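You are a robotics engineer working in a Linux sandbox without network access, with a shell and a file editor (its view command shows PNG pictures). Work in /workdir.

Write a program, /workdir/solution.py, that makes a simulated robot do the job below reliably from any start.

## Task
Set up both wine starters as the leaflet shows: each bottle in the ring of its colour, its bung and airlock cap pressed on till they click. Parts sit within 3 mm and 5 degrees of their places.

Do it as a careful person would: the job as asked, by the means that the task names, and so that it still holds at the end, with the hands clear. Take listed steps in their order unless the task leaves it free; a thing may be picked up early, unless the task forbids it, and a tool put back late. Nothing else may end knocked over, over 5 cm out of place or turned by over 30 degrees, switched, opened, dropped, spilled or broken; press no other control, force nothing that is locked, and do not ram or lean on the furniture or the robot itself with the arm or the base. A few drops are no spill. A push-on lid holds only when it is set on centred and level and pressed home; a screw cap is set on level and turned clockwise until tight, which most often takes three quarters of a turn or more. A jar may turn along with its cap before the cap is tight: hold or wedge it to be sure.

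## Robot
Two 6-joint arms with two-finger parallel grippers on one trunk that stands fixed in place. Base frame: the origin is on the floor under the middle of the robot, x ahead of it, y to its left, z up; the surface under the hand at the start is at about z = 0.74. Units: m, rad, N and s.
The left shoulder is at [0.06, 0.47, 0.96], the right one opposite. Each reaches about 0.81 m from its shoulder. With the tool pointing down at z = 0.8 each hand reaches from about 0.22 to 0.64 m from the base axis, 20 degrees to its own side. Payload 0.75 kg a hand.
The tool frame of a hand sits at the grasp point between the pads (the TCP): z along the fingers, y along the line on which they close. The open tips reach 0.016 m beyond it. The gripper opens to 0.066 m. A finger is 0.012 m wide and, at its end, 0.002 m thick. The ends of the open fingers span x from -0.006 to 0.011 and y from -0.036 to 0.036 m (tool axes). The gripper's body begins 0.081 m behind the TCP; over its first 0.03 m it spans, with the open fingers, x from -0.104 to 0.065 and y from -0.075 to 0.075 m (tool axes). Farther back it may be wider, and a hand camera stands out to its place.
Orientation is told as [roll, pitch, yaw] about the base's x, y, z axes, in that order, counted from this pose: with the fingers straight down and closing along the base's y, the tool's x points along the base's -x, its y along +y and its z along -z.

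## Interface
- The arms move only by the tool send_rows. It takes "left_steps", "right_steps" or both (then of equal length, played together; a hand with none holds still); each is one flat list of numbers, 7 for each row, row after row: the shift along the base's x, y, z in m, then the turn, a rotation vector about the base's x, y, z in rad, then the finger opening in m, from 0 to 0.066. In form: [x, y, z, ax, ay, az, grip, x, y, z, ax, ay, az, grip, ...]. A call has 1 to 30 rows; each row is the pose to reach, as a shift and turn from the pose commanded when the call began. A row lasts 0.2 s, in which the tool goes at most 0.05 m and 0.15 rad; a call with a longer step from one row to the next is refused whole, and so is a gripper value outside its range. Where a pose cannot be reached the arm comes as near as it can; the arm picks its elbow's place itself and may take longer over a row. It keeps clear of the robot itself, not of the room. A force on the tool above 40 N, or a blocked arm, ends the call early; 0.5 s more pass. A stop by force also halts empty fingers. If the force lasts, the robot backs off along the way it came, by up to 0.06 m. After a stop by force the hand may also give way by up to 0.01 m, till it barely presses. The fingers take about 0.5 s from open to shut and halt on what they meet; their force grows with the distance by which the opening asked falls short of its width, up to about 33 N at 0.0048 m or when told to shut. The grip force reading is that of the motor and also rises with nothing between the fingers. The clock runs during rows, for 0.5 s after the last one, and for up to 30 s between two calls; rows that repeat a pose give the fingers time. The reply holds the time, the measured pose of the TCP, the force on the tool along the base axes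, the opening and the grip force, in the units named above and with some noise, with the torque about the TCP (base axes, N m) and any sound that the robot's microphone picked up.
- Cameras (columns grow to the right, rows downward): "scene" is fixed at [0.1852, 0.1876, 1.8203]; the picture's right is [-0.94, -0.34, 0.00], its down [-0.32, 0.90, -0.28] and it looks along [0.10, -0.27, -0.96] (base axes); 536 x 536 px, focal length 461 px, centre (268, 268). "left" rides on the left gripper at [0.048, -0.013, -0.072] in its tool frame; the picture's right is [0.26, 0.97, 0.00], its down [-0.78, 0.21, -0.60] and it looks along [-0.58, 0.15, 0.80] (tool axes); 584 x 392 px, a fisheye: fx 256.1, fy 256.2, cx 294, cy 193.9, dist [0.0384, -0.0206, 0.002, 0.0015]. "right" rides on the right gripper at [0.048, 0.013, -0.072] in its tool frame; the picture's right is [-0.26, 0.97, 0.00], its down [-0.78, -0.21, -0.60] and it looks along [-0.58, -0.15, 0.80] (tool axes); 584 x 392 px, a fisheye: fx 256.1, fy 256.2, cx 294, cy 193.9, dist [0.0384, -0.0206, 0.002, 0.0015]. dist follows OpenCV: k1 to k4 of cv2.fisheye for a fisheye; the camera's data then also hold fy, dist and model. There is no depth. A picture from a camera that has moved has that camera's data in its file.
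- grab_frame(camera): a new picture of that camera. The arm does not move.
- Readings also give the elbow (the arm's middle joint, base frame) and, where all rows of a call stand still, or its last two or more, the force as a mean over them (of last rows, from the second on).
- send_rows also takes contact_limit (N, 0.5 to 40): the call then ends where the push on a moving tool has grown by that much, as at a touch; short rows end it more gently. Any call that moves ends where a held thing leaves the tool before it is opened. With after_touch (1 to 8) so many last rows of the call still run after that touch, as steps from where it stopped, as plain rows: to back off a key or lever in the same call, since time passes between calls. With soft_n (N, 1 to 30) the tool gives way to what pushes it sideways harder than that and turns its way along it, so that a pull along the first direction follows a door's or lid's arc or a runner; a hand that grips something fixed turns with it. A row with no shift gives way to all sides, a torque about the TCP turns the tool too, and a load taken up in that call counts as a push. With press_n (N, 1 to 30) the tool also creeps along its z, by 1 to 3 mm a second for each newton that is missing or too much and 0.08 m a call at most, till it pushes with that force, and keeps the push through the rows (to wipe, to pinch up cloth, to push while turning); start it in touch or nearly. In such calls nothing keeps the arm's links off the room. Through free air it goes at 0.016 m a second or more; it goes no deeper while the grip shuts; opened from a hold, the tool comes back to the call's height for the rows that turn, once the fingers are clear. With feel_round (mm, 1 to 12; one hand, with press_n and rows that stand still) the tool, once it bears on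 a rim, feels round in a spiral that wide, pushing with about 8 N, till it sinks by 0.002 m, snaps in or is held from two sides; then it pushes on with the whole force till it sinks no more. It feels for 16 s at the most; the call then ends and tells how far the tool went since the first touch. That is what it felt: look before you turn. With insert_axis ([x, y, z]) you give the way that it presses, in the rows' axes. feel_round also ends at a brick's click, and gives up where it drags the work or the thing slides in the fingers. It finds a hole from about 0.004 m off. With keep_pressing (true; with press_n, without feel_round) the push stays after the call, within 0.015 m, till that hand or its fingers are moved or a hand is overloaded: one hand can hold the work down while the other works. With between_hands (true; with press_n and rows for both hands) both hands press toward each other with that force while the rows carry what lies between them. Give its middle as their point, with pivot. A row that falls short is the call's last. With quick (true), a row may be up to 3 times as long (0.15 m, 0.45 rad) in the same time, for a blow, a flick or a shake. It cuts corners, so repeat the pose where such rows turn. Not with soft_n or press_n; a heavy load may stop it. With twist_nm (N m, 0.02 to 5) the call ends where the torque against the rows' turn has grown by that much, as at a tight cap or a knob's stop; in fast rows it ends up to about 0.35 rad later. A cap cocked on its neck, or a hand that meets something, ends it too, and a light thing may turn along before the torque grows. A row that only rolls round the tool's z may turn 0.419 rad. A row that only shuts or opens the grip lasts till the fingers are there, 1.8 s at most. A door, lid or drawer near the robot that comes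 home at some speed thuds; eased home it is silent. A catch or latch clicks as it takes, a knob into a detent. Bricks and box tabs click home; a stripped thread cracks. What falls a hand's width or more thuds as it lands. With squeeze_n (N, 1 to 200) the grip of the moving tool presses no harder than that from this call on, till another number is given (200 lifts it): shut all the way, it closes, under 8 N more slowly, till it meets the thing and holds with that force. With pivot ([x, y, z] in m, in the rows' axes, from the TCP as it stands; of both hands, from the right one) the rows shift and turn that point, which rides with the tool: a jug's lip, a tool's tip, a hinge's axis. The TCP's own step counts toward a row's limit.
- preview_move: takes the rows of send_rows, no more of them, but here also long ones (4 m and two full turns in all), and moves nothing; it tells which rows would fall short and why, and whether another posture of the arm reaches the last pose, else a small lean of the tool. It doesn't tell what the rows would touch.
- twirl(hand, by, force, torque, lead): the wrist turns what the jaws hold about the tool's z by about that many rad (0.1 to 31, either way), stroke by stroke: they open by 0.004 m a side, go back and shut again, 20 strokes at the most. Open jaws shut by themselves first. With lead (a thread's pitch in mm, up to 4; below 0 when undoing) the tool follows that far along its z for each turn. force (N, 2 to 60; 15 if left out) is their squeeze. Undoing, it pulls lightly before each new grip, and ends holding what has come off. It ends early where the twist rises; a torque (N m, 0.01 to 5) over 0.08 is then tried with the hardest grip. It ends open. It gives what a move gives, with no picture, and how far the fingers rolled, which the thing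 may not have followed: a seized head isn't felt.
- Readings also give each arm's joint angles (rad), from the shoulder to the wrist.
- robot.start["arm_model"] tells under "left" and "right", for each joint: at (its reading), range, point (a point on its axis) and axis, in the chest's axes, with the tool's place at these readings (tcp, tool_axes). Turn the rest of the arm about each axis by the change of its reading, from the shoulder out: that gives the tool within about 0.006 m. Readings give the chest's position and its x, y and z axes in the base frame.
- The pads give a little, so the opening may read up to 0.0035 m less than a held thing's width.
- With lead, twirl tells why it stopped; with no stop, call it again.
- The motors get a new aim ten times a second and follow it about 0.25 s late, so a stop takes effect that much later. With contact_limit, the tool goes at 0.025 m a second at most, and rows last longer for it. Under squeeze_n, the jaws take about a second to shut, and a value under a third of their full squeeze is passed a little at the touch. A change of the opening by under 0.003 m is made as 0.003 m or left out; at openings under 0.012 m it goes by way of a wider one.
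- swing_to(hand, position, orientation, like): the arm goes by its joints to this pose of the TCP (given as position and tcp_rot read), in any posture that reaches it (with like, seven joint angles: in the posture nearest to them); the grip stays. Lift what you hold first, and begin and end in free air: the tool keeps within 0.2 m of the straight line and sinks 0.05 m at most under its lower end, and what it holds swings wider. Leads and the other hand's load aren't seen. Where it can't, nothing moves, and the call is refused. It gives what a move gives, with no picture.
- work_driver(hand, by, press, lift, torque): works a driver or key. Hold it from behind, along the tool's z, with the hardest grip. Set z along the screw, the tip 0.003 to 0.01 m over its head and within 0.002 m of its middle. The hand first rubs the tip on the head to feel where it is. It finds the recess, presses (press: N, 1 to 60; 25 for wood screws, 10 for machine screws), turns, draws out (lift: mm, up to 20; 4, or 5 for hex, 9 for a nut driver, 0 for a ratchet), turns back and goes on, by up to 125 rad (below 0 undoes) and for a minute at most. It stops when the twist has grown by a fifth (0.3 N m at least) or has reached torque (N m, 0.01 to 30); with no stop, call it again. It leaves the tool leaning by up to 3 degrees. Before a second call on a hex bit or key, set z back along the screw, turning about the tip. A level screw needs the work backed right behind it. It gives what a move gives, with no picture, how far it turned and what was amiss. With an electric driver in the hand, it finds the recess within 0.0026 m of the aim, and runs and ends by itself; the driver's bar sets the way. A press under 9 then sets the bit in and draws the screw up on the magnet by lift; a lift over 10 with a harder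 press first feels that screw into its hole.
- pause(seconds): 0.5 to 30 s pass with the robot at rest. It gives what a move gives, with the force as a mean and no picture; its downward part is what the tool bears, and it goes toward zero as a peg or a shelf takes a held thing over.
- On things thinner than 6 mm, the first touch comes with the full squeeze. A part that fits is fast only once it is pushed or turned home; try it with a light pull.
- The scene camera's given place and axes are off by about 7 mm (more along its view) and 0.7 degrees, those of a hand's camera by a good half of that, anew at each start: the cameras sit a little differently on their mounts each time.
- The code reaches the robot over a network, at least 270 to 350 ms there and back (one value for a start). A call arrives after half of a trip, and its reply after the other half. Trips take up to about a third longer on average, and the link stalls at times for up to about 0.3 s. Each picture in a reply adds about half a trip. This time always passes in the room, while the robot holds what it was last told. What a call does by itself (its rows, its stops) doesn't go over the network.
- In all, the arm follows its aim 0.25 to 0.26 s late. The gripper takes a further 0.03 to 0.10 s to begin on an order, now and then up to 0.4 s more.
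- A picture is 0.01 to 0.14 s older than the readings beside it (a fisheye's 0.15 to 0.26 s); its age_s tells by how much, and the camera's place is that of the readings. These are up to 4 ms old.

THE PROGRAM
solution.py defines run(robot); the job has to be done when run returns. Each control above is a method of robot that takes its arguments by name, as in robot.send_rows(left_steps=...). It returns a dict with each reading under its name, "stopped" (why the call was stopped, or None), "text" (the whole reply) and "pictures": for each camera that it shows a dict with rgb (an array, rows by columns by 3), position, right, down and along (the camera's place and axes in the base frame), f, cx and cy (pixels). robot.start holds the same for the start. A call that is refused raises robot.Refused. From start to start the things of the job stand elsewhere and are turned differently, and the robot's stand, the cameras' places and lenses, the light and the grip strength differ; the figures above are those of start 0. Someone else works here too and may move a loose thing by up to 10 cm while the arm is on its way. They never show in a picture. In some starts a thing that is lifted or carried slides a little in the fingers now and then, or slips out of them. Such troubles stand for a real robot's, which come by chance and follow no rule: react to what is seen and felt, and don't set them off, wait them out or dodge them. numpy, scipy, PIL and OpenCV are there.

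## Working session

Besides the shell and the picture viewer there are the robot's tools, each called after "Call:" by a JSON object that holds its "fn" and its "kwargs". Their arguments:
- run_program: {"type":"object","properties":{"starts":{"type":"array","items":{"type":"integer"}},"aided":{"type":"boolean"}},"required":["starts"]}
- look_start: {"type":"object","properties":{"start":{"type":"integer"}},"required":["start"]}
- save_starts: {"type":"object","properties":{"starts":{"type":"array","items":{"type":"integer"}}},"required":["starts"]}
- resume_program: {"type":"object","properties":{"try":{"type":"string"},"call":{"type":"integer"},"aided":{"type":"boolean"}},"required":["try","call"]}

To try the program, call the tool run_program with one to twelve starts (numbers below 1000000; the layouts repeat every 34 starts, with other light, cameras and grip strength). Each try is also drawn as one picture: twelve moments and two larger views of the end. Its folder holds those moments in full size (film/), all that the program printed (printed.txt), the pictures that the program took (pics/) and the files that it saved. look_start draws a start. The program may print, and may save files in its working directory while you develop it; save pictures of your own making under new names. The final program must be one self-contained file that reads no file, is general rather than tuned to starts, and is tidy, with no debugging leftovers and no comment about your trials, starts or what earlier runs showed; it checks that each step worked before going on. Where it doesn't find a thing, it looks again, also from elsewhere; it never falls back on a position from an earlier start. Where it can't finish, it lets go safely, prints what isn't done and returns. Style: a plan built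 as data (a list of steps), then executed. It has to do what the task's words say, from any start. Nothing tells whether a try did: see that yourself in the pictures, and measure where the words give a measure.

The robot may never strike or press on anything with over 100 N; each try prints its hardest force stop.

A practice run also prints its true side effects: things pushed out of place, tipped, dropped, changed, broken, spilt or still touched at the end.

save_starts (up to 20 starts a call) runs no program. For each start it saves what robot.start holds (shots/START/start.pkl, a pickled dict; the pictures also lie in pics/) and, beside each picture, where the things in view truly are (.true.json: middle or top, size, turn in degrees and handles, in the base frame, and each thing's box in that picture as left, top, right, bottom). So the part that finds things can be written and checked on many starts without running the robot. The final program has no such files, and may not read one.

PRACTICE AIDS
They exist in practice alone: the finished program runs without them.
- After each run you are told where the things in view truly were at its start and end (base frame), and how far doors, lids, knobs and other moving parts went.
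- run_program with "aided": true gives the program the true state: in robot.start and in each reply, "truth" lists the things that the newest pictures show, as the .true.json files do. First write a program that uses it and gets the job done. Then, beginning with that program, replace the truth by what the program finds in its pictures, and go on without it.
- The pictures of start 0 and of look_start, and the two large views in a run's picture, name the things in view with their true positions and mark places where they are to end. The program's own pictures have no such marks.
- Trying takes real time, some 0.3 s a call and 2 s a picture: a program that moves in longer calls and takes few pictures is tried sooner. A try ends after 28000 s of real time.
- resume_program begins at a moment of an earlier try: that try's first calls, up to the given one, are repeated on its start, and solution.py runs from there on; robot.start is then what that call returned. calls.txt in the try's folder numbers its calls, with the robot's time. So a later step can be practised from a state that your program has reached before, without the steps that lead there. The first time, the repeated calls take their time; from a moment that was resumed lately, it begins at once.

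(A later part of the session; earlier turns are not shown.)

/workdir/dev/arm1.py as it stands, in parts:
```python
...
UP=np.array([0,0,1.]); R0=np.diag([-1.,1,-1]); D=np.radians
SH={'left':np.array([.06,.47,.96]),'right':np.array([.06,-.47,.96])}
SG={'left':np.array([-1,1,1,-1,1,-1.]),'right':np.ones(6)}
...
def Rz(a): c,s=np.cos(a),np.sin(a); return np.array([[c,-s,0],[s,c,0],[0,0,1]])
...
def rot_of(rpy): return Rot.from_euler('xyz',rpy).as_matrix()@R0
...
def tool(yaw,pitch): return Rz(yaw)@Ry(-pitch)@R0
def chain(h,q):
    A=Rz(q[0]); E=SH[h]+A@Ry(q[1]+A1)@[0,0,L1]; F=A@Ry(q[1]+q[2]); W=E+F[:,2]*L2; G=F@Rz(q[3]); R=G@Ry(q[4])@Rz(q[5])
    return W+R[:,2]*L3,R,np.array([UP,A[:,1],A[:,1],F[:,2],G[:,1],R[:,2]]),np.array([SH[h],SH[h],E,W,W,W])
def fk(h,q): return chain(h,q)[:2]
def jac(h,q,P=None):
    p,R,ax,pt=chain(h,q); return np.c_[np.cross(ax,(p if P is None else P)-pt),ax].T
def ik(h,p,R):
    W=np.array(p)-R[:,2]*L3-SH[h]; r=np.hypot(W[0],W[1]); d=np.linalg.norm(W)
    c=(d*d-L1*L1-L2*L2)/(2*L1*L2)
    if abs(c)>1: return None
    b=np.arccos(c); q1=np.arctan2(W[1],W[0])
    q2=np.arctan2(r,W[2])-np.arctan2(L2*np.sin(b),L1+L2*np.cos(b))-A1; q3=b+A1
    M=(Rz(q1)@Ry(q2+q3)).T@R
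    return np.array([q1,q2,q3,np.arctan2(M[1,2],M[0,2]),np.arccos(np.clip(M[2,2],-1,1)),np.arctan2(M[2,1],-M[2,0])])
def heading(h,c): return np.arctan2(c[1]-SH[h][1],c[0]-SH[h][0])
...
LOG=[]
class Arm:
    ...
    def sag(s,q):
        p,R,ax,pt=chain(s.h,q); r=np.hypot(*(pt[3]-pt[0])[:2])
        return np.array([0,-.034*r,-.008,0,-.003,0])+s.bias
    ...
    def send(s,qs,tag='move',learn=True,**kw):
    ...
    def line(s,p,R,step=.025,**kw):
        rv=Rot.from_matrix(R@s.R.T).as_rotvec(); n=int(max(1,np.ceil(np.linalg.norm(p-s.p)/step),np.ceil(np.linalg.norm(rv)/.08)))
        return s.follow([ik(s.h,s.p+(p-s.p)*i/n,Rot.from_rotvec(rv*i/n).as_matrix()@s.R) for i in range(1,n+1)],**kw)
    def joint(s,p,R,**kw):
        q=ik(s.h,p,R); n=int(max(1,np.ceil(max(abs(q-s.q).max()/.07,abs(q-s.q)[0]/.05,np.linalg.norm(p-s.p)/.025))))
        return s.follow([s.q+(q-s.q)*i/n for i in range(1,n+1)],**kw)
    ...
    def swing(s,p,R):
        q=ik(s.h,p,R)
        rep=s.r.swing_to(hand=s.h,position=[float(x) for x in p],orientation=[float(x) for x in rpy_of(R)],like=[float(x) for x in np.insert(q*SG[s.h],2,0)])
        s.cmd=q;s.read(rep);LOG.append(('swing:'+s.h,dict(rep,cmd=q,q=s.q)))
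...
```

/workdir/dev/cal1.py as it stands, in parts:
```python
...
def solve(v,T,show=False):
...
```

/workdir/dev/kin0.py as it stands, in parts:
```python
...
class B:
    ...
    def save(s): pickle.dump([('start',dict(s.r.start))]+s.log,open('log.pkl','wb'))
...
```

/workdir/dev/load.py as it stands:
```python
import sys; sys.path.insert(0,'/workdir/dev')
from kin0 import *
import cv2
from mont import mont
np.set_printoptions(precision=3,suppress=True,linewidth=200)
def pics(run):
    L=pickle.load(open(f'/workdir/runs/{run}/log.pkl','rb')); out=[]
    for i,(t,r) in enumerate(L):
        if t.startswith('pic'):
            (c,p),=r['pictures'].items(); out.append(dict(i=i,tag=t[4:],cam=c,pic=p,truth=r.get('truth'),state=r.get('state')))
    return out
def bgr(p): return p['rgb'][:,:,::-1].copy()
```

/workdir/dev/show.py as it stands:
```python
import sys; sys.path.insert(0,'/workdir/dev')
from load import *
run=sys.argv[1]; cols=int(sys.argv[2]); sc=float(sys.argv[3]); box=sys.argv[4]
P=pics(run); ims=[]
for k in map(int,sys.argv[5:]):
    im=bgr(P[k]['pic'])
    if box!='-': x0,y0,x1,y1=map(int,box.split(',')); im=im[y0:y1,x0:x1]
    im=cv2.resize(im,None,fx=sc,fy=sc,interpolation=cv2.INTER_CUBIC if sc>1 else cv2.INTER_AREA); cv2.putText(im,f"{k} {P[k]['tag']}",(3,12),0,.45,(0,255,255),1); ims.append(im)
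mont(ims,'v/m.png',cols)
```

Call:
{"fn": "run_program", "kwargs": {"starts": [24]}}

```text
start 24: the program ran to its end; ended at 255 s after 202 calls; force stops 0; side effects: none; picture: runs/010_start24/film.png
truly, at the start (base frame, m): bottle board middle [0.444, 0.017, 0.756], turned -92.0 degrees; plum starter bottle middle [0.411, 0.42, 0.819], turned -127.0 degrees; airlock middle [0.565, -0.121, 0.779], turned 96.0 degrees; airlock bell middle [0.378, -0.392, 0.755], turned -121.0 degrees; apple starter bottle middle [0.487, 0.215, 0.819], turned -155.0 degrees; airlock middle [0.395, -0.191, 0.779], turned 112.0 degrees; airlock bell middle [0.313, -0.063, 0.755], turned 135.0 degrees; bored bung middle [0.348, 0.258, 0.754], turned 0.0 degrees; airlock cap middle [0.272, -0.142, 0.746], turned -175.0 degrees; bored bung middle [0.311, 0.068, 0.754], turned 100.0 degrees; airlock cap middle [0.318, -0.295, 0.746], turned -114.0 degrees; drilled block middle [0.485, -0.275, 0.754], turned -90.0 degrees; starters leaflet middle [0.738, -0.081, 0.873], turned -99.0 degrees
truly, at the end (base frame, m): bottle board middle [0.444, 0.017, 0.756], turned -92.0 degrees; plum starter bottle middle [0.411, 0.42, 0.819], turned -127.0 degrees; airlock middle [0.565, -0.121, 0.779], turned 96.0 degrees; airlock bell middle [0.378, -0.392, 0.755], turned -121.0 degrees; apple starter bottle middle [0.487, 0.215, 0.819], turned -155.0 degrees; airlock middle [0.395, -0.191, 0.779], turned 112.0 degrees; airlock bell middle [0.313, -0.063, 0.755], turned 135.0 degrees; bored bung middle [0.348, 0.258, 0.754], turned 0.0 degrees; airlock cap middle [0.272, -0.142, 0.746], turned -175.0 degrees; bored bung middle [0.311, 0.068, 0.754], turned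 100.0 degrees; airlock cap middle [0.318, -0.295, 0.746], turned -114.0 degrees; drilled block middle [0.485, -0.275, 0.754], turned -90.0 degrees
```

```bash
cd /workdir; cat > dev/dyn2.py <<'E'
import sys; sys.path.insert(0,'/workdir/dev')
from arm1 import *
from PIL import Image,ImageDraw
def fuse(h,r):
    qj=np.delete(r[h+'_joint angles'],2)*SG[h]; p,R=fk(h,qj); J=jac(h,qj)
    e=np.r_[np.array(r[h+'_position'])-p,Rot.from_matrix(rot_of(r[h+'_tcp_rot'])@R.T).as_rotvec()]; w=np.r_[[1/1e-4]*3,[1/1.5e-3]*3]
    return qj+np.linalg.solve((J.T*w**2)@J+np.eye(6)/5.5e-4**2,(J.T*w**2)@e),qj,e
if __name__=='__main__':
    L=pickle.load(open('runs/010_start24/log.pkl','rb')); L=[(t,r) for t,r in L if t[0] in'jrc']
    Q=np.array([fuse('right',r)[0] for t,r in L]); QJ=np.array([fuse('right',r)[1] for t,r in L]); C=np.array([r['cmd'] for t,r in L]); E=np.array([fuse('right',r)[2] for t,r in L])
    print(np.round(Q[0],2).tolist(),E.mean(0)*1e3,E.std(0)*1e3, np.diff([r['time_s'] for t,r in L]).mean())
    im=Image.new('RGB',(1400,1140),'white'); d=ImageDraw.Draw(im)
    for j in range(6):
        y0=95+190*j
        for g in range(-20,21,5): d.line([(0,y0-g*4),(1400,y0-g*4)],fill=(230,230,230))
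        for A,col in((C-C[0],'red'),(QJ-Q[0],(150,200,150)),(Q-Q[0],'blue')): d.line([(8*i,y0-A[i,j]*4000) for i in range(len(A))],fill=col)
    im.save('v/m.png')
    for y,p,dy,t in pickle.load(open('runs/010_start24/prev.pkl','rb'))[:36:5]: print(y,p,dy,t[:330])
E
python dev/dyn2.py
```

```text
[0.82, 0.4, 1.27, 0.18, 0.89, -0.32] [-0.2 -0.2  0.3  1.  -0.3 -0.6] [0.3 0.2 0.4 1.1 0.8 1. ] 1.3788819875776397
0.0 0 0 left hand would fall short: row 17, 18, 19, 20, 21, 22 (row 17: the arm would meet the robot's body; short by 0.004 m and 0.0 rad; no clear posture reaches the last pose from here)
0.0 20 0.5 left hand would fall short: row 16, 17, 18, 19, 20, 21, 22 (row 16: the arm would meet the robot's body; short by 0.009 m and 0.0 rad; no clear posture reaches the last pose from here)
0.0 45 -0.5 left hand would fall short: row 17, 18, 19, 20, 21, 22 (row 17: the arm would meet the robot's body; short by 0.009 m and 0.0 rad; no clear posture reaches the last pose from here)
0.15 20 0 left hand would fall short: row 16, 17, 18, 19, 20, 21, 22 (row 16: the arm would meet the robot's body; short by 0.013 m and 0.0 rad; no clear posture reaches the last pose from here)
0.15 35 0.5 left hand would fall short: row 14, 15, 16, 17, 18, 19, 20, 21, 22 (row 14: the arm would meet the robot's body; short by 0.003 m and 0.0 rad; no clear posture reaches the last pose from here)
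0.33 0 -0.5 left hand would fall short: row 17, 18, 19, 20, 21, 22 (row 17: the arm would meet the robot's body; short by 0.004 m and 0.0 rad; no clear posture reaches the last pose from here)
0.33 35 0 left hand would fall short: row 11, 12, 13, 14, 15, 16, 17, 18, 19, 20, 21, 22 (row 11: joint 6 at its end (1 is at the shoulder); short by 0.012 m and 0.017 rad; no clear posture reaches the last pose from here)
0.33 45 0.5 left hand would fall short: row 6, 7, 8, 9, 10, 11, 12, 13, 14, 15, 16, 17, 18, 19, 20, 21, 22 (row 6: joint 6 at its end (1 is at the shoulder); short by 0.011 m and 0.017 rad; no clear posture reaches the last pose from here)
```

View /workdir/v/m.png

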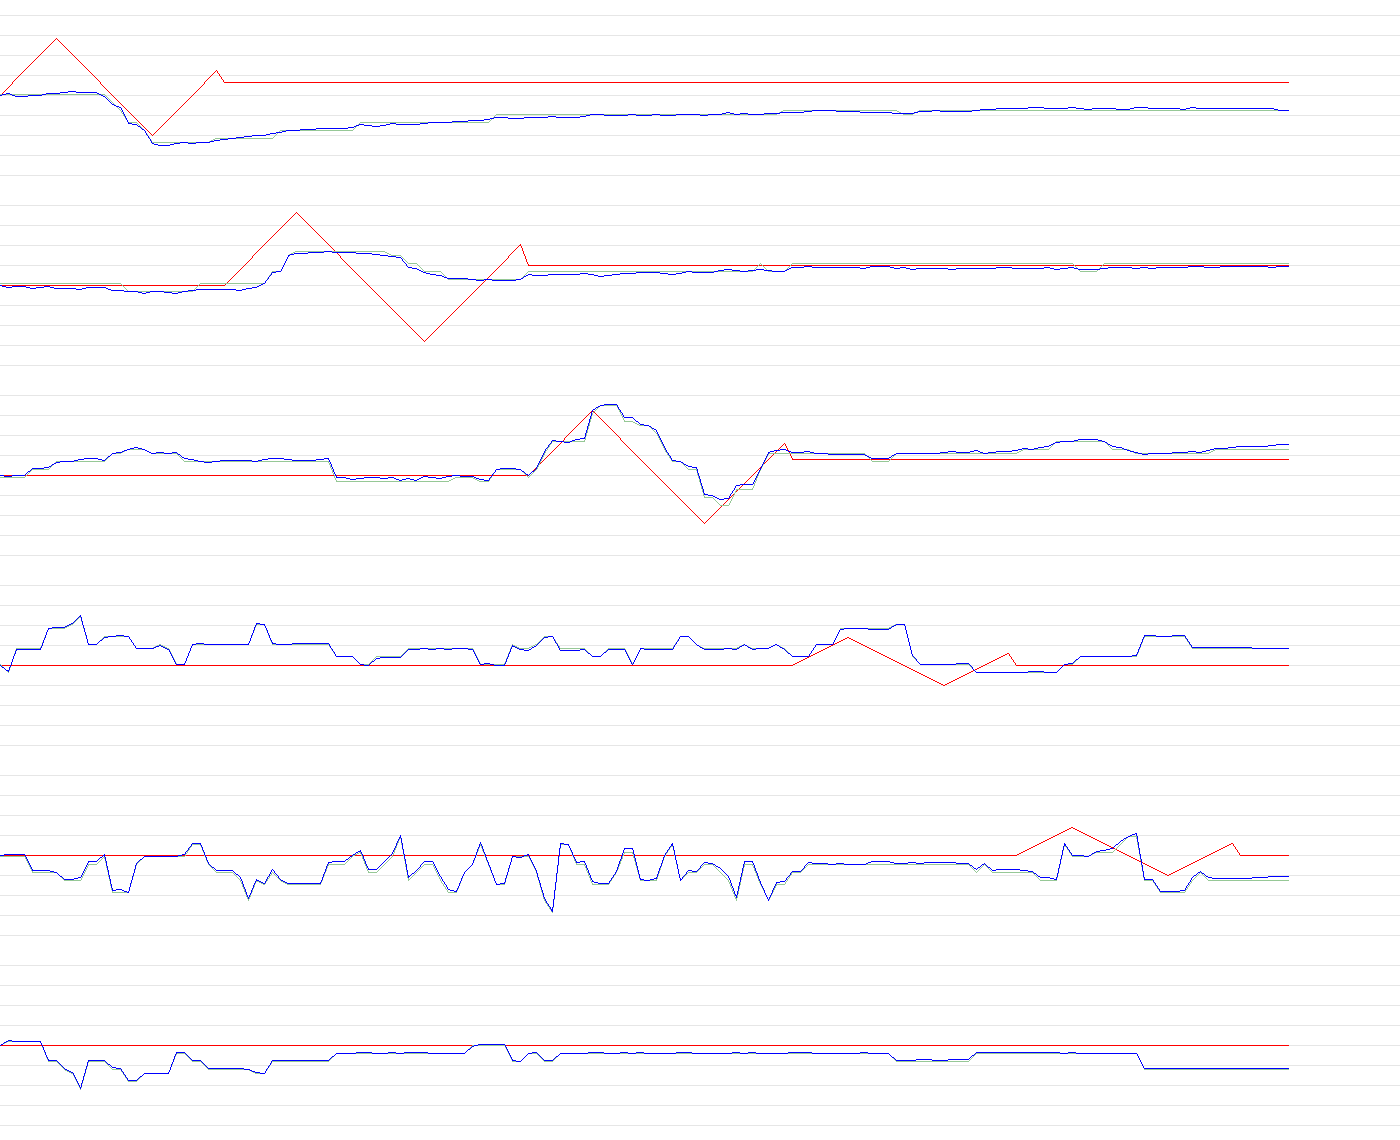

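```bash
cd /workdir; cat > dev/dyn3.py <<'E'
import sys; sys.path.insert(0,'/workdir/dev')
from dyn2 import *
L=pickle.load(open('runs/010_start24/log.pkl','rb')); L=[(t,r) for t,r in L if t[0] in'jrc']
Q=np.array([fuse('right',r)[0] for t,r in L]); C=np.array([r['cmd'] for t,r in L])
T=np.array([jac('right',q).T@np.r_[r['right_force'],r['right_torque']] for q,(t,r) in zip(Q,L)])
kp=np.array([230,230,280,60,75,20.])
AIM=Q-T/kp
im=Image.new('RGB',(1400,1140),'white'); d=ImageDraw.Draw(im)
for j in range(6):
    y0=95+190*j
    for g in range(-20,21,5): d.line([(0,y0-g*4),(1400,y0-g*4)],fill=(230,230,230))
    for A,col in((C-C[0],'red'),(AIM-Q[0],(0,150,0)),(Q-Q[0],'blue')): d.line([(8*i,y0-A[i,j]*4000) for i in range(len(A))],fill=col)
im.save('v/m.png')
print(L[5][1]['text']); print(T[-6:]); 
for i in range(95,135): print(i,L[i][0],(C[i]-C[0])*1e3,(Q[i]-Q[0])*1e3,np.round(T[i]*100))
E
python dev/dyn3.py
```

```text
time_s: 18.5
left_position: [0.2799, 0.4994, 1.0762]
left_tcp_rot: [0.002, 0.015, 0.135]
left_force: [4.7, -0.3, 1.1]
left_torque: [0.05, 0.01, 0.09]
left_finger_gap: 0.066
left_gripper_force: 0.1
left_joint angles: [-0.133, -0.442, 0.0, 1.948, -0.002, 1.653, 0.002]
left_elbow: [-0.0139, 0.46, 1.2571]
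right_position: [0.4372, -0.0277, 1.0186]
right_tcp_rot: [0.002, -0.607, 1.061]
right_force: [-0.1, 0.7, 1.6]
right_torque: [-0.02, 0.06, 0.01]
right_finger_gap: 0.066
right_gripper_force: 0.0
right_joint angles: [0.817, 0.4, 0.0, 1.274, 0.182, 0.883, -0.318]
right_elbow: [0.177, -0.345, 1.213]
right joints allow a turn about the tool's z of: [3.316, -2.618]
chest position: [-0.0001, 0.0001, 0.9601]
chest axes: [[1.0, 0.0, 0.0], [0.0, 1.0, 0.0], [0.0, 0.0, 1.0]]
[[-0.2  0.2 -0.  -0.1 -0.2  0. ]
 [ 0.1 -0.3 -0.2  0.  -0.1 -0. ]
 [-0.2  0.2  0.3 -0.1  0.1 -0. ]
 [ 0.   0.1 -0.1 -0.  -0.2 -0. ]
 [-0.3  0.2  0.1 -0.1 -0.  -0. ]
 [-0.   0.4  0.1 -0.  -0.1 -0. ]]
95 j2:right [3. 5. 2. 0. 0. 0.] [-4.9  4.   1.7  4.  -6.8 -2. ] [  12. -157. -289.   24. -153.    0.]
96 j2:right [3. 5. 4. 0. 0. 0.] [ -4.5   3.6   5.5   4.1 -11.4  -2.1] [  -9. -152. -274.   13. -143.    0.]
97 j2:right [3. 5. 6. 0. 0. 0.] [-4.6  3.4  6.2  5.  -6.9 -2.1] [ -30.  -28. -104.    2.  -75.    0.]
98 j2:right [3. 5. 8. 0. 0. 0.] [-4.5  3.4  6.5  3.8 -6.6 -2.2] [   4. -167. -228.   15. -103.   -2.]
99 j2:right [3. 5. 4. 0. 0. 0.] [-4.3  4.5  5.7  2.  -4.1 -1.9] [ -7.  73. 120.  -8.  57.  -4.]
100 j3:right [3. 5. 4. 1. 0. 0.] [-4.3  4.5  5.7  2.  -4.1 -1.9] [ -9.  62.  97. -13.  45.  -7.]
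101 j3:right [3. 5. 4. 2. 0. 0.] [-4.1  4.5  5.8  2.1 -1.8 -1.9] [ 18.  96. 228. -10. 128.  -3.]
102 j3:right [3. 5. 4. 3. 0. 0.] [-3.9  4.3  5.4  5.1 -2.1 -2. ] [ 7. 16. 41. -1. 28.  1.]
103 j3:right [3. 5. 4. 4. 0. 0.] [-3.8  4.4  5.3  5.2 -2.2 -2. ] [ 2.  9. 74. -4. 53.  1.]
104 j3:right [3. 5. 4. 5. 0. 0.] [-3.9  4.4  5.1  5.1 -2.3 -2. ] [-33.  12.  59. -13.  38.   0.]
105 j3:right [3. 5. 4. 6. 0. 0.] [-4.2  4.4  5.1  9.  -2.2 -2.1] [38.  1. 49. -1. 38. -4.]
106 j3:right [3. 5. 4. 7. 0. 0.] [-4.1  4.5  5.   9.  -2.4 -2.1] [ -4. -41. -38.   0.  -6.   2.]
107 j3:right [3. 5. 4. 6. 0. 0.] [-4.1  4.5  5.   9.  -2.4 -2.1] [  3.  33. 100.  -6.  59.  -1.]
108 j3:right [3. 5. 4. 5. 0. 0.] [-4.3  4.2  5.2  9.  -2.3 -1.9] [ 23. -27. 114.   2.  96.   5.]
109 j3:right [3. 5. 4. 4. 0. 0.] [-4.4  4.7  4.2  8.9 -1.7 -2.1] [13. 29. 95. -4. 54.  2.]
110 j3:right [3. 5. 4. 3. 0. 0.] [-4.4  4.6  4.1  8.9 -1.6 -2.1] [ -3. -29. -54.   1. -33.   2.]
111 j3:right [3. 5. 4. 2. 0. 0.] [-4.4  4.7  4.2  8.9 -1.7 -2.1] [-12. -34. -34.  -5. -16.  -1.]
112 j3:right [3. 5. 4. 1. 0. 0.] [-4.6  4.2  5.3 10.  -2.2 -3.8] [  47.  -86. -235.   24. -141.    3.]
113 j3:right [3. 5. 4. 0. 0. 0.] [-4.7  4.3  5.3 10.2 -2.2 -3.8] [71. 25. 80. 15. 46.  3.]
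114 j3:right [ 3.  5.  4. -1.  0.  0.] [-4.6  4.   5.5  2.3 -2.  -3.9] [-14.  62. 118.  -9.  59.  -0.]
115 j3:right [ 3.  5.  4. -2.  0.  0.] [-4.1  4.   5.3  0.2 -2.  -3.7] [ -49. -108. -232.   -4. -131.   -4.]
116 j3:right [ 3.  5.  4. -3.  0.  0.] [-4.   4.   5.5  0.2 -2.  -3.7] [-71. -48. -80. -15. -42.  -5.]
117 j3:right [ 3.  5.  4. -4.  0.  0.] [-4.   4.1  5.5  0.2 -1.9 -3.9] [-35.  -6. -61.  -6. -42.  -2.]
118 j3:right [ 3.  5.  4. -5.  0.  0.] [-4.1  4.1  5.6  0.1 -1.8 -3.9] [  9.  25. -35.   5. -31.   2.]
119 j3:right [ 3.  5.  4. -4.  0.  0.] [-4.   4.   5.8  0.2 -1.8 -3.7] [ -1. -51. -77.   7. -35.   3.]
120 j3:right [ 3.  5.  4. -3.  0.  0.] [-4.   4.2  5.6  0.3 -2.1 -3.7] [ -6. -68. -52.   0.  -6.  -1.]
121 j3:right [ 3.  5.  4. -2.  0.  0.] [-4.   4.2  5.6  0.3 -2.1 -3.7] [-20. -54. -26.  -4.   8.  -1.]
122 j3:right [ 3.  5.  4. -1.  0.  0.] [-3.8  4.2  6.1 -1.9 -3.5 -2. ] [-28.  73. 116. -13.  56.  -6.]
123 j3:right [3. 5. 4. 0. 0. 0.] [-3.6  4.2  5.4 -1.8 -2.1 -1.9] [-48.  61. 120. -22.  63.  -7.]
124 j3:right [3. 5. 4. 1. 0. 0.] [-3.6  4.1  5.7 -1.8 -3.8 -1.9] [  23.  -85. -142.    7.  -66.   -6.]
125 j3:right [3. 5. 4. 2. 0. 0.] [-3.4  4.3  5.9 -1.8 -3.7 -1.9] [ -86.  -61. -127.  -20.  -70.   -6.]
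126 j3:right [3. 5. 4. 3. 0. 0.] [-3.4  4.3  5.9 -1.8 -3.7 -1.9] [  5. -10. -12.  -1.  -7.  -6.]
127 j3:right [3. 5. 4. 0. 0. 0.] [-3.3  4.2  6.  -1.8 -3.6 -1.9] [ 17. -26. -32.  -2. -17. -10.]
128 j4:right [3. 5. 4. 0. 1. 0.] [-3.3  4.1  6.6 -1.8 -3.9 -1.9] [-56.   3.  -9. -14. -12.  -2.]
129 j4:right [3. 5. 4. 0. 2. 0.] [-3.2  4.2  6.4 -1.7 -4.  -1.9] [ -41.  -60. -125.   -1.  -63.    1.]
130 j4:right [3. 5. 4. 0. 3. 0.] [-3.2  4.2  6.8 -1.7 -5.6 -1.9] [ -10. -154. -276.   12. -145.   -0.]
131 j4:right [3. 5. 4. 0. 4. 0.] [-3.5  4.4  7.2 -1.8 -5.5 -2. ] [ -80.  -52. -247.   -8. -164.    1.]
132 j4:right [3. 5. 4. 0. 5. 0.] [-3.4  4.   8.2 -1.8 -6.1 -2. ] [ -44.  -61. -151.   -5.  -92.   -4.]
133 j4:right [3. 5. 4. 0. 6. 0.] [-3.4  4.2  8.4  0.1  3.  -2.1] [61. 38. 51.  5. 26. -7.]
134 j4:right [3. 5. 4. 0. 7. 0.] [-3.2  4.3  8.3  0.5 -0.2 -1.9] [ -41.  -59. -147.   -7.  -82.   -4.]
```

View /workdir/v/m.png

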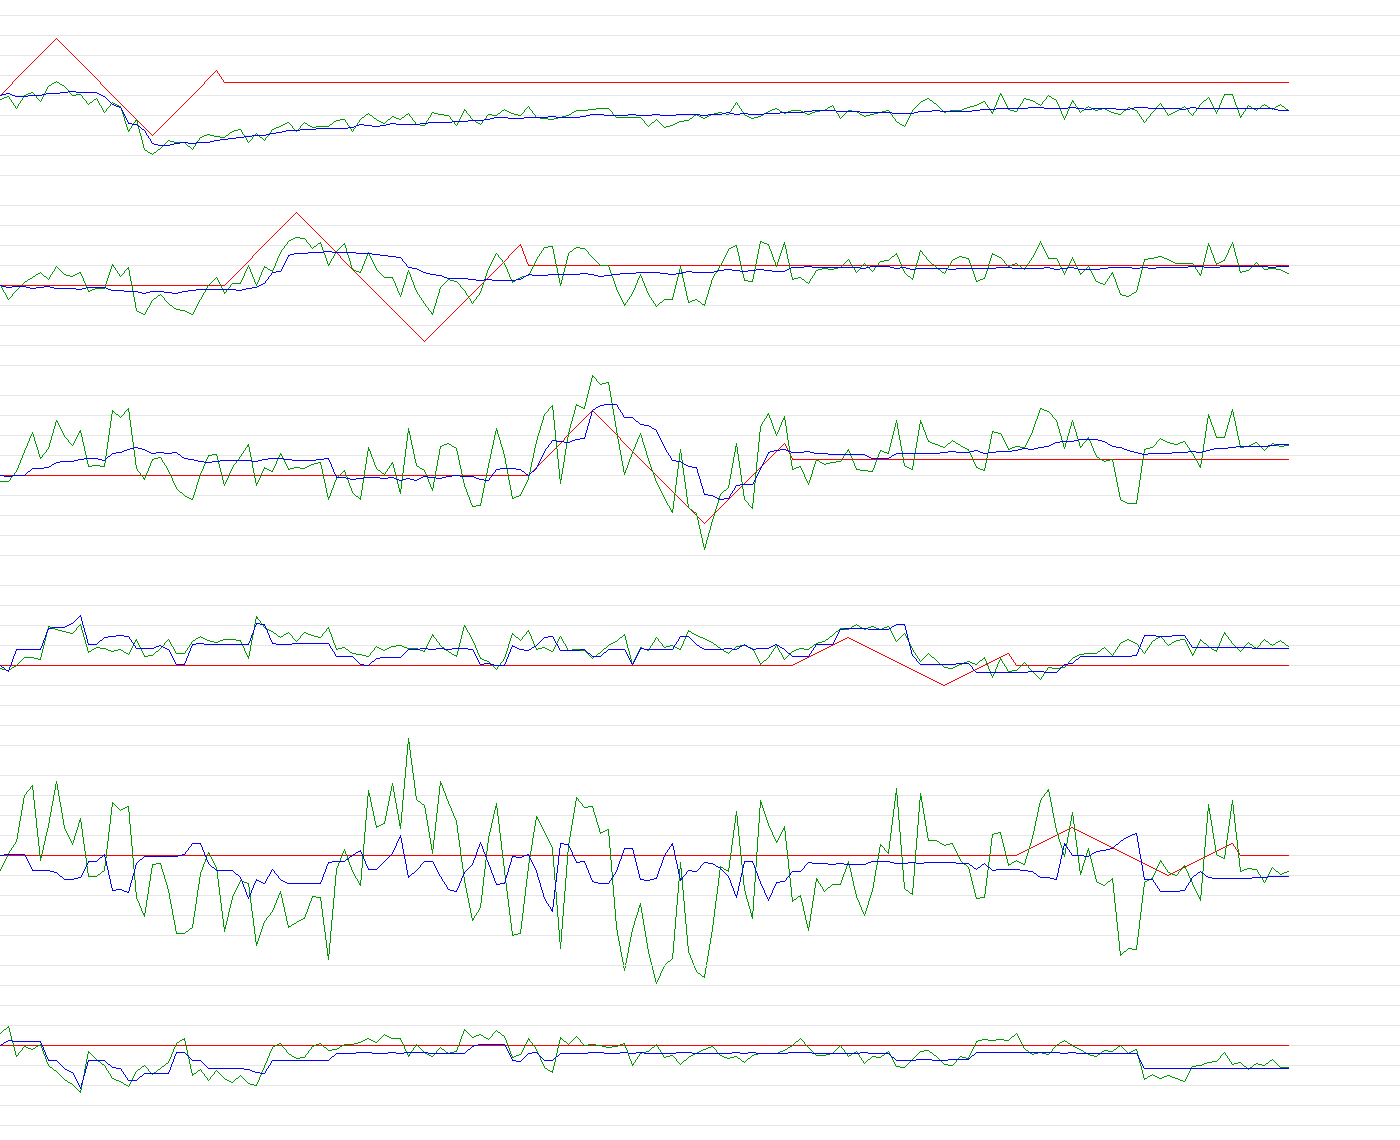

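```bash
cd /workdir; cat dev/arm1.py > solution.py; cat >> solution.py <<'E'
def run(robot):
    A={h:Arm(robot,h) for h in SH}
    park={'left':np.array([.28,.5,1.08]),'right':np.array([.28,-.5,1.08])}
    try:
        for h in SH: A[h].swing(park[h],tool(heading(h,park[h]),0))
        a=A['right']; p=np.array([.44,-.03,1.02]); R=tool(heading('right',p)+.2,D(35)); a.joint(p,R)
        c=a.q+a.sag(a.q); a.send([c]*8,'centre'); e=np.eye(6)*1e-3
        for k in range(8): a.send([c]*2,'still')
        for k in range(12): a.send([c+e[1]*.002*(k%2)]*6,'tiny')
        for k in range(12): a.send([c+e[1]*.5*(k%2)]*6,'small')
        for k in range(12): a.send([c+e[1]*4*(k%2)]*6,'mid')
        for k in range(12): a.send([c-e[1]*4]+[c]*6,'flick')
        for k in range(12): a.send([c-e[1]*40]*2+[c-e[1]*20]+[c]*6,'back')
        for k in range(12): a.send([c-np.ones(6)*.03]*2+[c-np.ones(6)*.03*f for f in(.7,.45,.25,.12,.05)]+[c]*6,'all')
        for s in [2]*7+[-2]*12+[2]*5:
            c=c+e[0]*s; a.send([c]*6,'j0')
    finally: pickle.dump(LOG,open('log.pkl','wb'))
E
```

```text
(no output)
```

Call:
{"fn": "run_program", "kwargs": {"starts": [24]}}

```text
start 24: the program ran to its end; ended at 252 s after 108 calls; force stops 0; side effects: none; picture: runs/011_start24/film.png
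truly, at the start (base frame, m): bottle board middle [0.444, 0.017, 0.756], turned -92.0 degrees; plum starter bottle middle [0.411, 0.42, 0.819], turned -127.0 degrees; airlock middle [0.565, -0.121, 0.779], turned 96.0 degrees; airlock bell middle [0.378, -0.392, 0.755], turned -121.0 degrees; apple starter bottle middle [0.487, 0.215, 0.819], turned -155.0 degrees; airlock middle [0.395, -0.191, 0.779], turned 112.0 degrees; airlock bell middle [0.313, -0.063, 0.755], turned 135.0 degrees; bored bung middle [0.348, 0.258, 0.754], turned 0.0 degrees; airlock cap middle [0.272, -0.142, 0.746], turned -175.0 degrees; bored bung middle [0.311, 0.068, 0.754], turned 100.0 degrees; airlock cap middle [0.318, -0.295, 0.746], turned -114.0 degrees; drilled block middle [0.485, -0.275, 0.754], turned -90.0 degrees; starters leaflet middle [0.738, -0.081, 0.873], turned -99.0 degrees
truly, at the end (base frame, m): bottle board middle [0.444, 0.017, 0.756], turned -92.0 degrees; plum starter bottle middle [0.411, 0.42, 0.819], turned -127.0 degrees; airlock middle [0.565, -0.121, 0.779], turned 96.0 degrees; apple starter bottle middle [0.487, 0.215, 0.819], turned -155.0 degrees; airlock middle [0.395, -0.191, 0.779], turned 112.0 degrees; airlock bell middle [0.313, -0.063, 0.755], turned 135.0 degrees; bored bung middle [0.348, 0.258, 0.754], turned 0.0 degrees; airlock cap middle [0.272, -0.142, 0.746], turned -175.0 degrees; bored bung middle [0.311, 0.068, 0.754], turned 100.0 degrees; airlock cap middle [0.318, -0.295, 0.746], turned -114.0 degrees; starters leaflet middle [0.738, -0.081, 0.873], turned -99.0 degrees; drilled block middle [0.485, -0.275, 0.754], turned -90.0 degrees
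```

```bash
cd /workdir; cat > dev/dyn3.py <<'E'
import sys; sys.path.insert(0,'/workdir/dev')
from dyn2 import *
L=pickle.load(open('runs/011_start24/log.pkl','rb')); L=[(t,r) for t,r in L if t[:2] not in('sw','mo')]
Q=np.array([fuse('right',r)[0] for t,r in L]); C=np.array([r['cmd'] for t,r in L])
T=np.array([jac('right',q).T@np.r_[r['right_force'],r['right_torque']] for q,(t,r) in zip(Q,L)])
kp=np.array([230,230,280,60,75,20.])
AIM=Q-T/kp
im=Image.new('RGB',(1400,1140),'white'); d=ImageDraw.Draw(im)
for j in range(6):
    y0=95+190*j
    for g in range(-20,21,5): d.line([(0,y0-g*4),(1400,y0-g*4)],fill=(230,230,230))
    for A,col in((C-C[0],'red'),(AIM-Q[0],(0,150,0)),(Q-Q[0],'blue')): d.line([(13*i,y0-A[i,j]*4000) for i in range(len(A))],fill=col)
for i in range(1,len(L)):
    if L[i][0]!=L[i-1][0]: d.line([(13*i-6,0),(13*i-6,1140)],fill='grey'); d.text((13*i,2),L[i][0],fill='black')
im.save('v/m.png')
E
python dev/dyn3.py; sed -n 8,12p runs/011_start24/calls.txt | cut -c1-300;  sed -n 30,32p runs/011_start24/calls.txt | cut -c1-300
```

```text
8 17.2 s send_rows
9 18.5 s send_rows
10 19.8 s send_rows
11 21.1 s send_rows
12 22.5 s send_rows
30 60.5 s send_rows
31 62.6 s send_rows
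32 64.7 s send_rows
```

View /workdir/v/m.png

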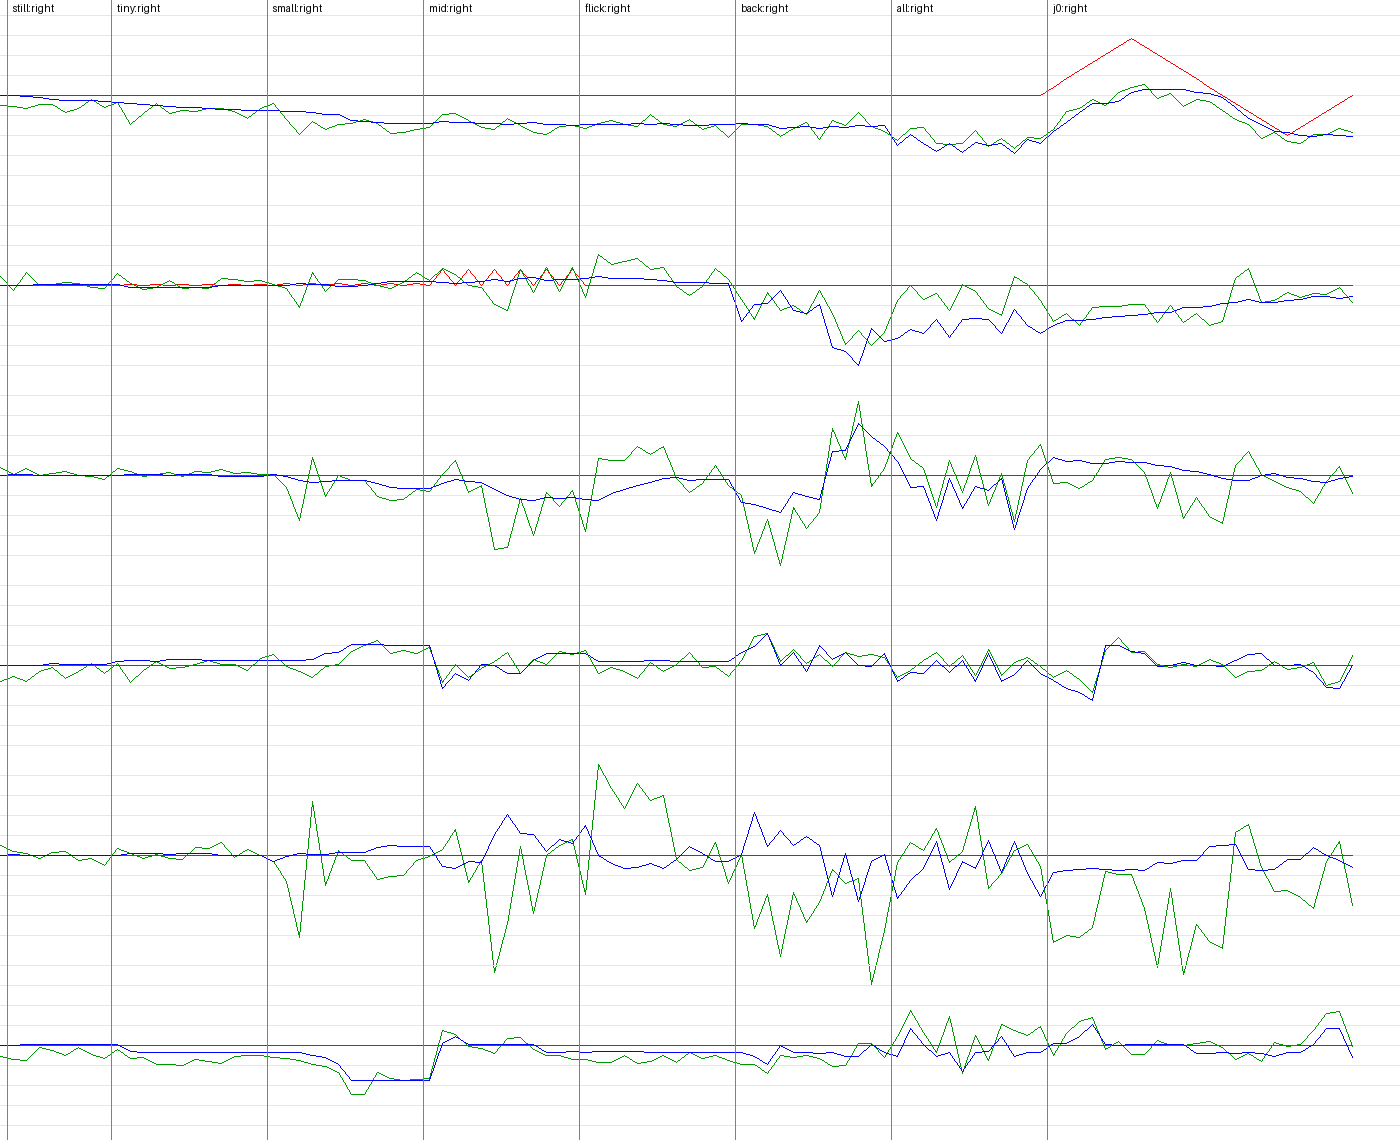

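```bash
cd /workdir; cat > dev/dyn4.py <<'E'
import sys,re; sys.path.insert(0,'/workdir/dev')
from dyn2 import *
np.set_printoptions(precision=2)
L=pickle.load(open('runs/011_start24/log.pkl','rb'))
A=Rz(.82)
for tag in('small','mid','flick','back','all'):
    S=[r for t,r in L if t.startswith(tag)]
    P=np.array([r['right_position'] for r in S])@A; Rv=np.array([Rot.from_matrix(fk('right',fuse('right',r)[0])[1]@rot_of(S[0]['right_tcp_rot']).T).as_rotvec() for r in S])@A
    print(tag,'pos sd (radial,lateral,z)',P.std(0)*1e3,'step',np.diff(P,axis=0).std(0)*1e3,'rot',Rv.std(0)*1e3)
    if tag in('all','back'): print(((P-P.mean(0))*1e3).T); print((Rv-Rv.mean(0)).T*1e3)
for y,p,dy,t in pickle.load(open('runs/010_start24/prev.pkl','rb')):
    m=re.search(r'\(row (\d+): ([^;]*); short by ([\d.]+)',t)
    if m and 'body' in m[2]:
        x=.40-.01*(int(m[1])-1)+float(m[3]); R=tool(heading('left',[.26,y])+dy,D(p)); q=ik('left',[x,y,.765],R); pp,_,ax,pt=chain('left',q)
        print(y,p,dy,'x %.3f'%x,'yaw %.0f'%np.degrees(heading('left',[.26,y])+dy),'wrist',pt[3].round(3).tolist(),'cam',(pp+R@[.048,-.013,-.072]).round(3).tolist())
E
python dev/dyn4.py
```

```text
small pos sd (radial,lateral,z) [0.13 0.49 0.18] step [0.11 0.11 0.12] rot [0.33 0.39 1.31]
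mid pos sd (radial,lateral,z) [0.38 0.38 0.42] step [0.45 0.48 0.29] rot [2.29 2.84 2.02]
flick pos sd (radial,lateral,z) [0.5  0.13 0.43] step [0.46 0.13 0.25] rot [0.57 2.37 0.44]
back pos sd (radial,lateral,z) [1.21 0.51 1.58] step [0.95 0.65 2.35] rot [2.18 5.61 1.45]
[[ 1.26 -0.14  1.64  1.16  0.61  0.46  1.11  0.17 -1.65 -1.25 -1.74 -1.65]
 [ 0.42  0.75  1.04 -0.5  -0.06 -0.48  0.14 -0.47  0.02 -0.56 -0.47  0.16]
 [ 2.3  -1.1   0.3  -1.8  -0.5   0.   -0.7   2.    1.3   1.8  -3.2  -0.4 ]]
[[  0.76   2.01   3.82  -1.11   0.9   -3.77   2.54  -1.24   0.28  -3.34  -1.42   0.59]
 [ -5.82   7.91  -1.77   5.2    1.4    1.96   1.16 -10.22  -0.54  -9.04   7.05   2.72]
 [  0.31   2.72   2.5   -0.88  -0.24   0.87  -0.39  -2.22   0.32  -1.11  -1.84  -0.03]]
all pos sd (radial,lateral,z) [0.53 0.73 0.94] step [0.77 1.24 1.05] rot [2.23 3.42 1.39]
[[-0.34  0.16 -0.39  0.37  0.11  0.72 -0.11 -1.07 -0.54  0.98  0.15 -0.04]
 [-0.68  1.42  0.1  -0.43  0.01 -0.65 -0.06  0.69 -0.18 -1.23  1.14 -0.13]
 [-0.53  0.47  0.57  1.37  0.87  0.67 -1.73 -1.73 -0.13  0.77 -0.23 -0.33]]
[[-3.55  2.55  0.14  1.73 -0.9  -0.55 -2.81  4.34 -0.6  -1.6   2.36 -1.11]
 [-2.97 -2.01 -0.36  1.03 -4.69 -1.48  3.28  8.86  0.75  1.21 -0.29 -3.33]
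 [-0.15 -2.33 -0.85  0.57 -0.25  2.54  1.12  0.94 -2.51  0.45  1.1  -0.62]]
0.0 0 0 x 0.244 yaw -67 wrist [0.244, 0.0, 0.965] cam [0.213, 0.039, 0.837]
0.0 0 -0.5 x 0.241 yaw -96 wrist [0.241, 0.0, 0.965] cam [0.233, 0.049, 0.837]
0.0 0 0.5 x 0.237 yaw -38 wrist [0.237, 0.0, 0.965] cam [0.191, 0.02, 0.837]
0.0 20 0 x 0.263 yaw -67 wrist [0.236, 0.063, 0.953] cam [0.224, 0.059, 0.816]
0.0 20 -0.5 x 0.249 yaw -96 wrist [0.256, 0.068, 0.953] cam [0.243, 0.071, 0.816]
0.0 20 0.5 x 0.259 yaw -38 wrist [0.205, 0.042, 0.953] cam [0.196, 0.033, 0.816]
0.0 35 0 x 0.274 yaw -67 wrist [0.229, 0.105, 0.929] cam [0.23, 0.069, 0.796]
0.0 35 -0.5 x 0.250 yaw -96 wrist [0.261, 0.114, 0.929] cam [0.245, 0.082, 0.796]
0.0 35 0.5 x 0.278 yaw -38 wrist [0.188, 0.071, 0.929] cam [0.207, 0.04, 0.796]
0.0 45 0 x 0.279 yaw -67 wrist [0.224, 0.13, 0.906] cam [0.234, 0.073, 0.782]
0.0 45 -0.5 x 0.249 yaw -96 wrist [0.263, 0.141, 0.906] cam [0.244, 0.086, 0.782]
0.0 45 0.5 x 0.288 yaw -38 wrist [0.177, 0.088, 0.906] cam [0.213, 0.042, 0.782]
0.15 0 0 x 0.244 yaw -58 wrist [0.244, 0.15, 0.965] cam [0.208, 0.184, 0.837]
0.15 0 -0.5 x 0.239 yaw -87 wrist [0.239, 0.15, 0.965] cam [0.223, 0.197, 0.837]
0.15 0 0.5 x 0.231 yaw -29 wrist [0.231, 0.15, 0.965] cam [0.183, 0.162, 0.837]
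0.15 20 0 x 0.263 yaw -58 wrist [0.227, 0.208, 0.953] cam [0.215, 0.202, 0.816]
0.15 20 -0.5 x 0.254 yaw -87 wrist [0.25, 0.218, 0.953] cam [0.237, 0.219, 0.816]
0.15 20 0.5 x 0.263 yaw -29 wrist [0.203, 0.183, 0.953] cam [0.196, 0.173, 0.816]
0.15 35 -0.5 x 0.257 yaw -87 wrist [0.25, 0.264, 0.929] cam [0.239, 0.23, 0.796]
0.15 35 0.5 x 0.273 yaw -29 wrist [0.173, 0.206, 0.929] cam [0.196, 0.178, 0.796]
0.15 45 0 x 0.291 yaw -58 wrist [0.216, 0.27, 0.906] cam [0.235, 0.215, 0.782]
0.15 45 -0.5 x 0.257 yaw -87 wrist [0.249, 0.291, 0.906] cam [0.239, 0.234, 0.782]
0.15 45 0.5 x 0.285 yaw -29 wrist [0.162, 0.219, 0.906] cam [0.205, 0.18, 0.782]
0.33 0 0 x 0.235 yaw -35 wrist [0.235, 0.33, 0.965] cam [0.188, 0.347, 0.837]
0.33 0 -0.5 x 0.244 yaw -64 wrist [0.244, 0.33, 0.965] cam [0.211, 0.367, 0.837]
0.33 0 0.5 x 0.217 yaw -6 wrist [0.217, 0.33, 0.965] cam [0.168, 0.322, 0.837]
0.33 20 0 x 0.269 yaw -35 wrist [0.213, 0.369, 0.953] cam [0.204, 0.359, 0.816]
0.33 20 -0.5 x 0.262 yaw -64 wrist [0.232, 0.391, 0.953] cam [0.219, 0.387, 0.816]
0.33 20 0.5 x 0.268 yaw -6 wrist [0.2, 0.338, 0.953] cam [0.197, 0.325, 0.816]
0.33 35 -0.5 x 0.275 yaw -64 wrist [0.224, 0.433, 0.929] cam [0.228, 0.396, 0.796]
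0.33 35 0.5 x 0.281 yaw -6 wrist [0.167, 0.343, 0.929] cam [0.199, 0.326, 0.796]
```

```bash
cd /workdir; cat > dev/sag.py <<'E'
import sys; sys.path.insert(0,'/workdir/dev')
from dyn2 import *
np.set_printoptions(precision=2)
def levers(h,q):
    p,R,ax,pt=chain(h,q); P=[pt[2],pt[3],p,pt[3]+R@[-.1,0,0]]
    return np.array([[np.cross(c-pt[j],-UP)@ax[j]*(j<=l) for c,l in zip(P,(1,2,5,5))] for j in range(6)])
for run in['006_start24','007_start24','007_start19','007_start42','009_start24']:
    L=pickle.load(open(f'runs/{run}/log.pkl','rb'))
    for h in SH:
        S=[(t,r) for t,r in L if t.endswith(':'+h) and 'cmd' in r and t[:3]!='pic']; X=[];Y=[];M=[]
        for (t0,r0),(t,r) in zip(S,S[1:]):
            if t.startswith(('press','unp','grip')) or .037<r[h+'_finger_gap']<.041 or r['stopped'] or any('reach' in k for k in r): continue
            q=fuse(h,r)[0]; c=r['cmd'] if len(r['cmd'])==6 else None
            d=q-fuse(h,r0)[0]; X.append((levers(h,q),np.sign(d))); Y.append(q-c); M.append(abs(d)>.01)
        if len(Y)<15: continue
        Y=np.array(Y);M=np.array(M); out=[]
        for j in range(6):
            A=np.array([np.r_[l[j],s[j]] for l,s in X])[M[:,j]]; y=Y[M[:,j],j]*1e3; k=abs(y)<60
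            if j==1: A=np.c_[A[:,:3]@[.75,1.0,.3],A[:,4]]
            else: A=np.c_[A[:,1:3]@[.8,.3] if j==2 else A[:,2:4]@[1,.3],A[:,4]]
            x=np.linalg.lstsq(A[k],y[k],rcond=None)[0]; out.append(f"{x[0]:.0f},{x[1]:.1f}({(y-A@x)[k].std():.1f})")
        print(run,h,len(Y),' | '.join(out))
S=[pickle.load(open(f'shots/{i}/start.pkl','rb')) for i in range(34)]
print(np.ptp([s['chest position'] for s in S],axis=0),np.ptp([s['arm_model']['left']['point'][1] for s in S],axis=0))
for h in SH:
    M=[]
    for s in S:
        p,R=fk(h,fuse(h,s)[0]); c=s['pictures'][h]; M.append(np.r_[R.T@(c['position']-p)*1e3,Rot.from_matrix(R.T@np.c_[c['right'],c['down'],c['along']]).as_rotvec()*1e3])
    print(h,np.mean(M,0),np.std(M,0), {(s['pictures'][h]['f'],s['pictures'][h]['rgb'].shape) for s in S})
E
python dev/sag.py; python dev/show.py 006_start24 3 1 - 5 6 12 19 26 27
```

```text
Traceback (most recent call last):
  File "/workdir/dev/sag.py", line 14, in <module>
    d=q-fuse(h,r0)[0]; X.append((levers(h,q),np.sign(d))); Y.append(q-c); M.append(abs(d)>.01)
                                                                    ~^~
TypeError: unsupported operand type(s) for -: 'float' and 'NoneType'
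```

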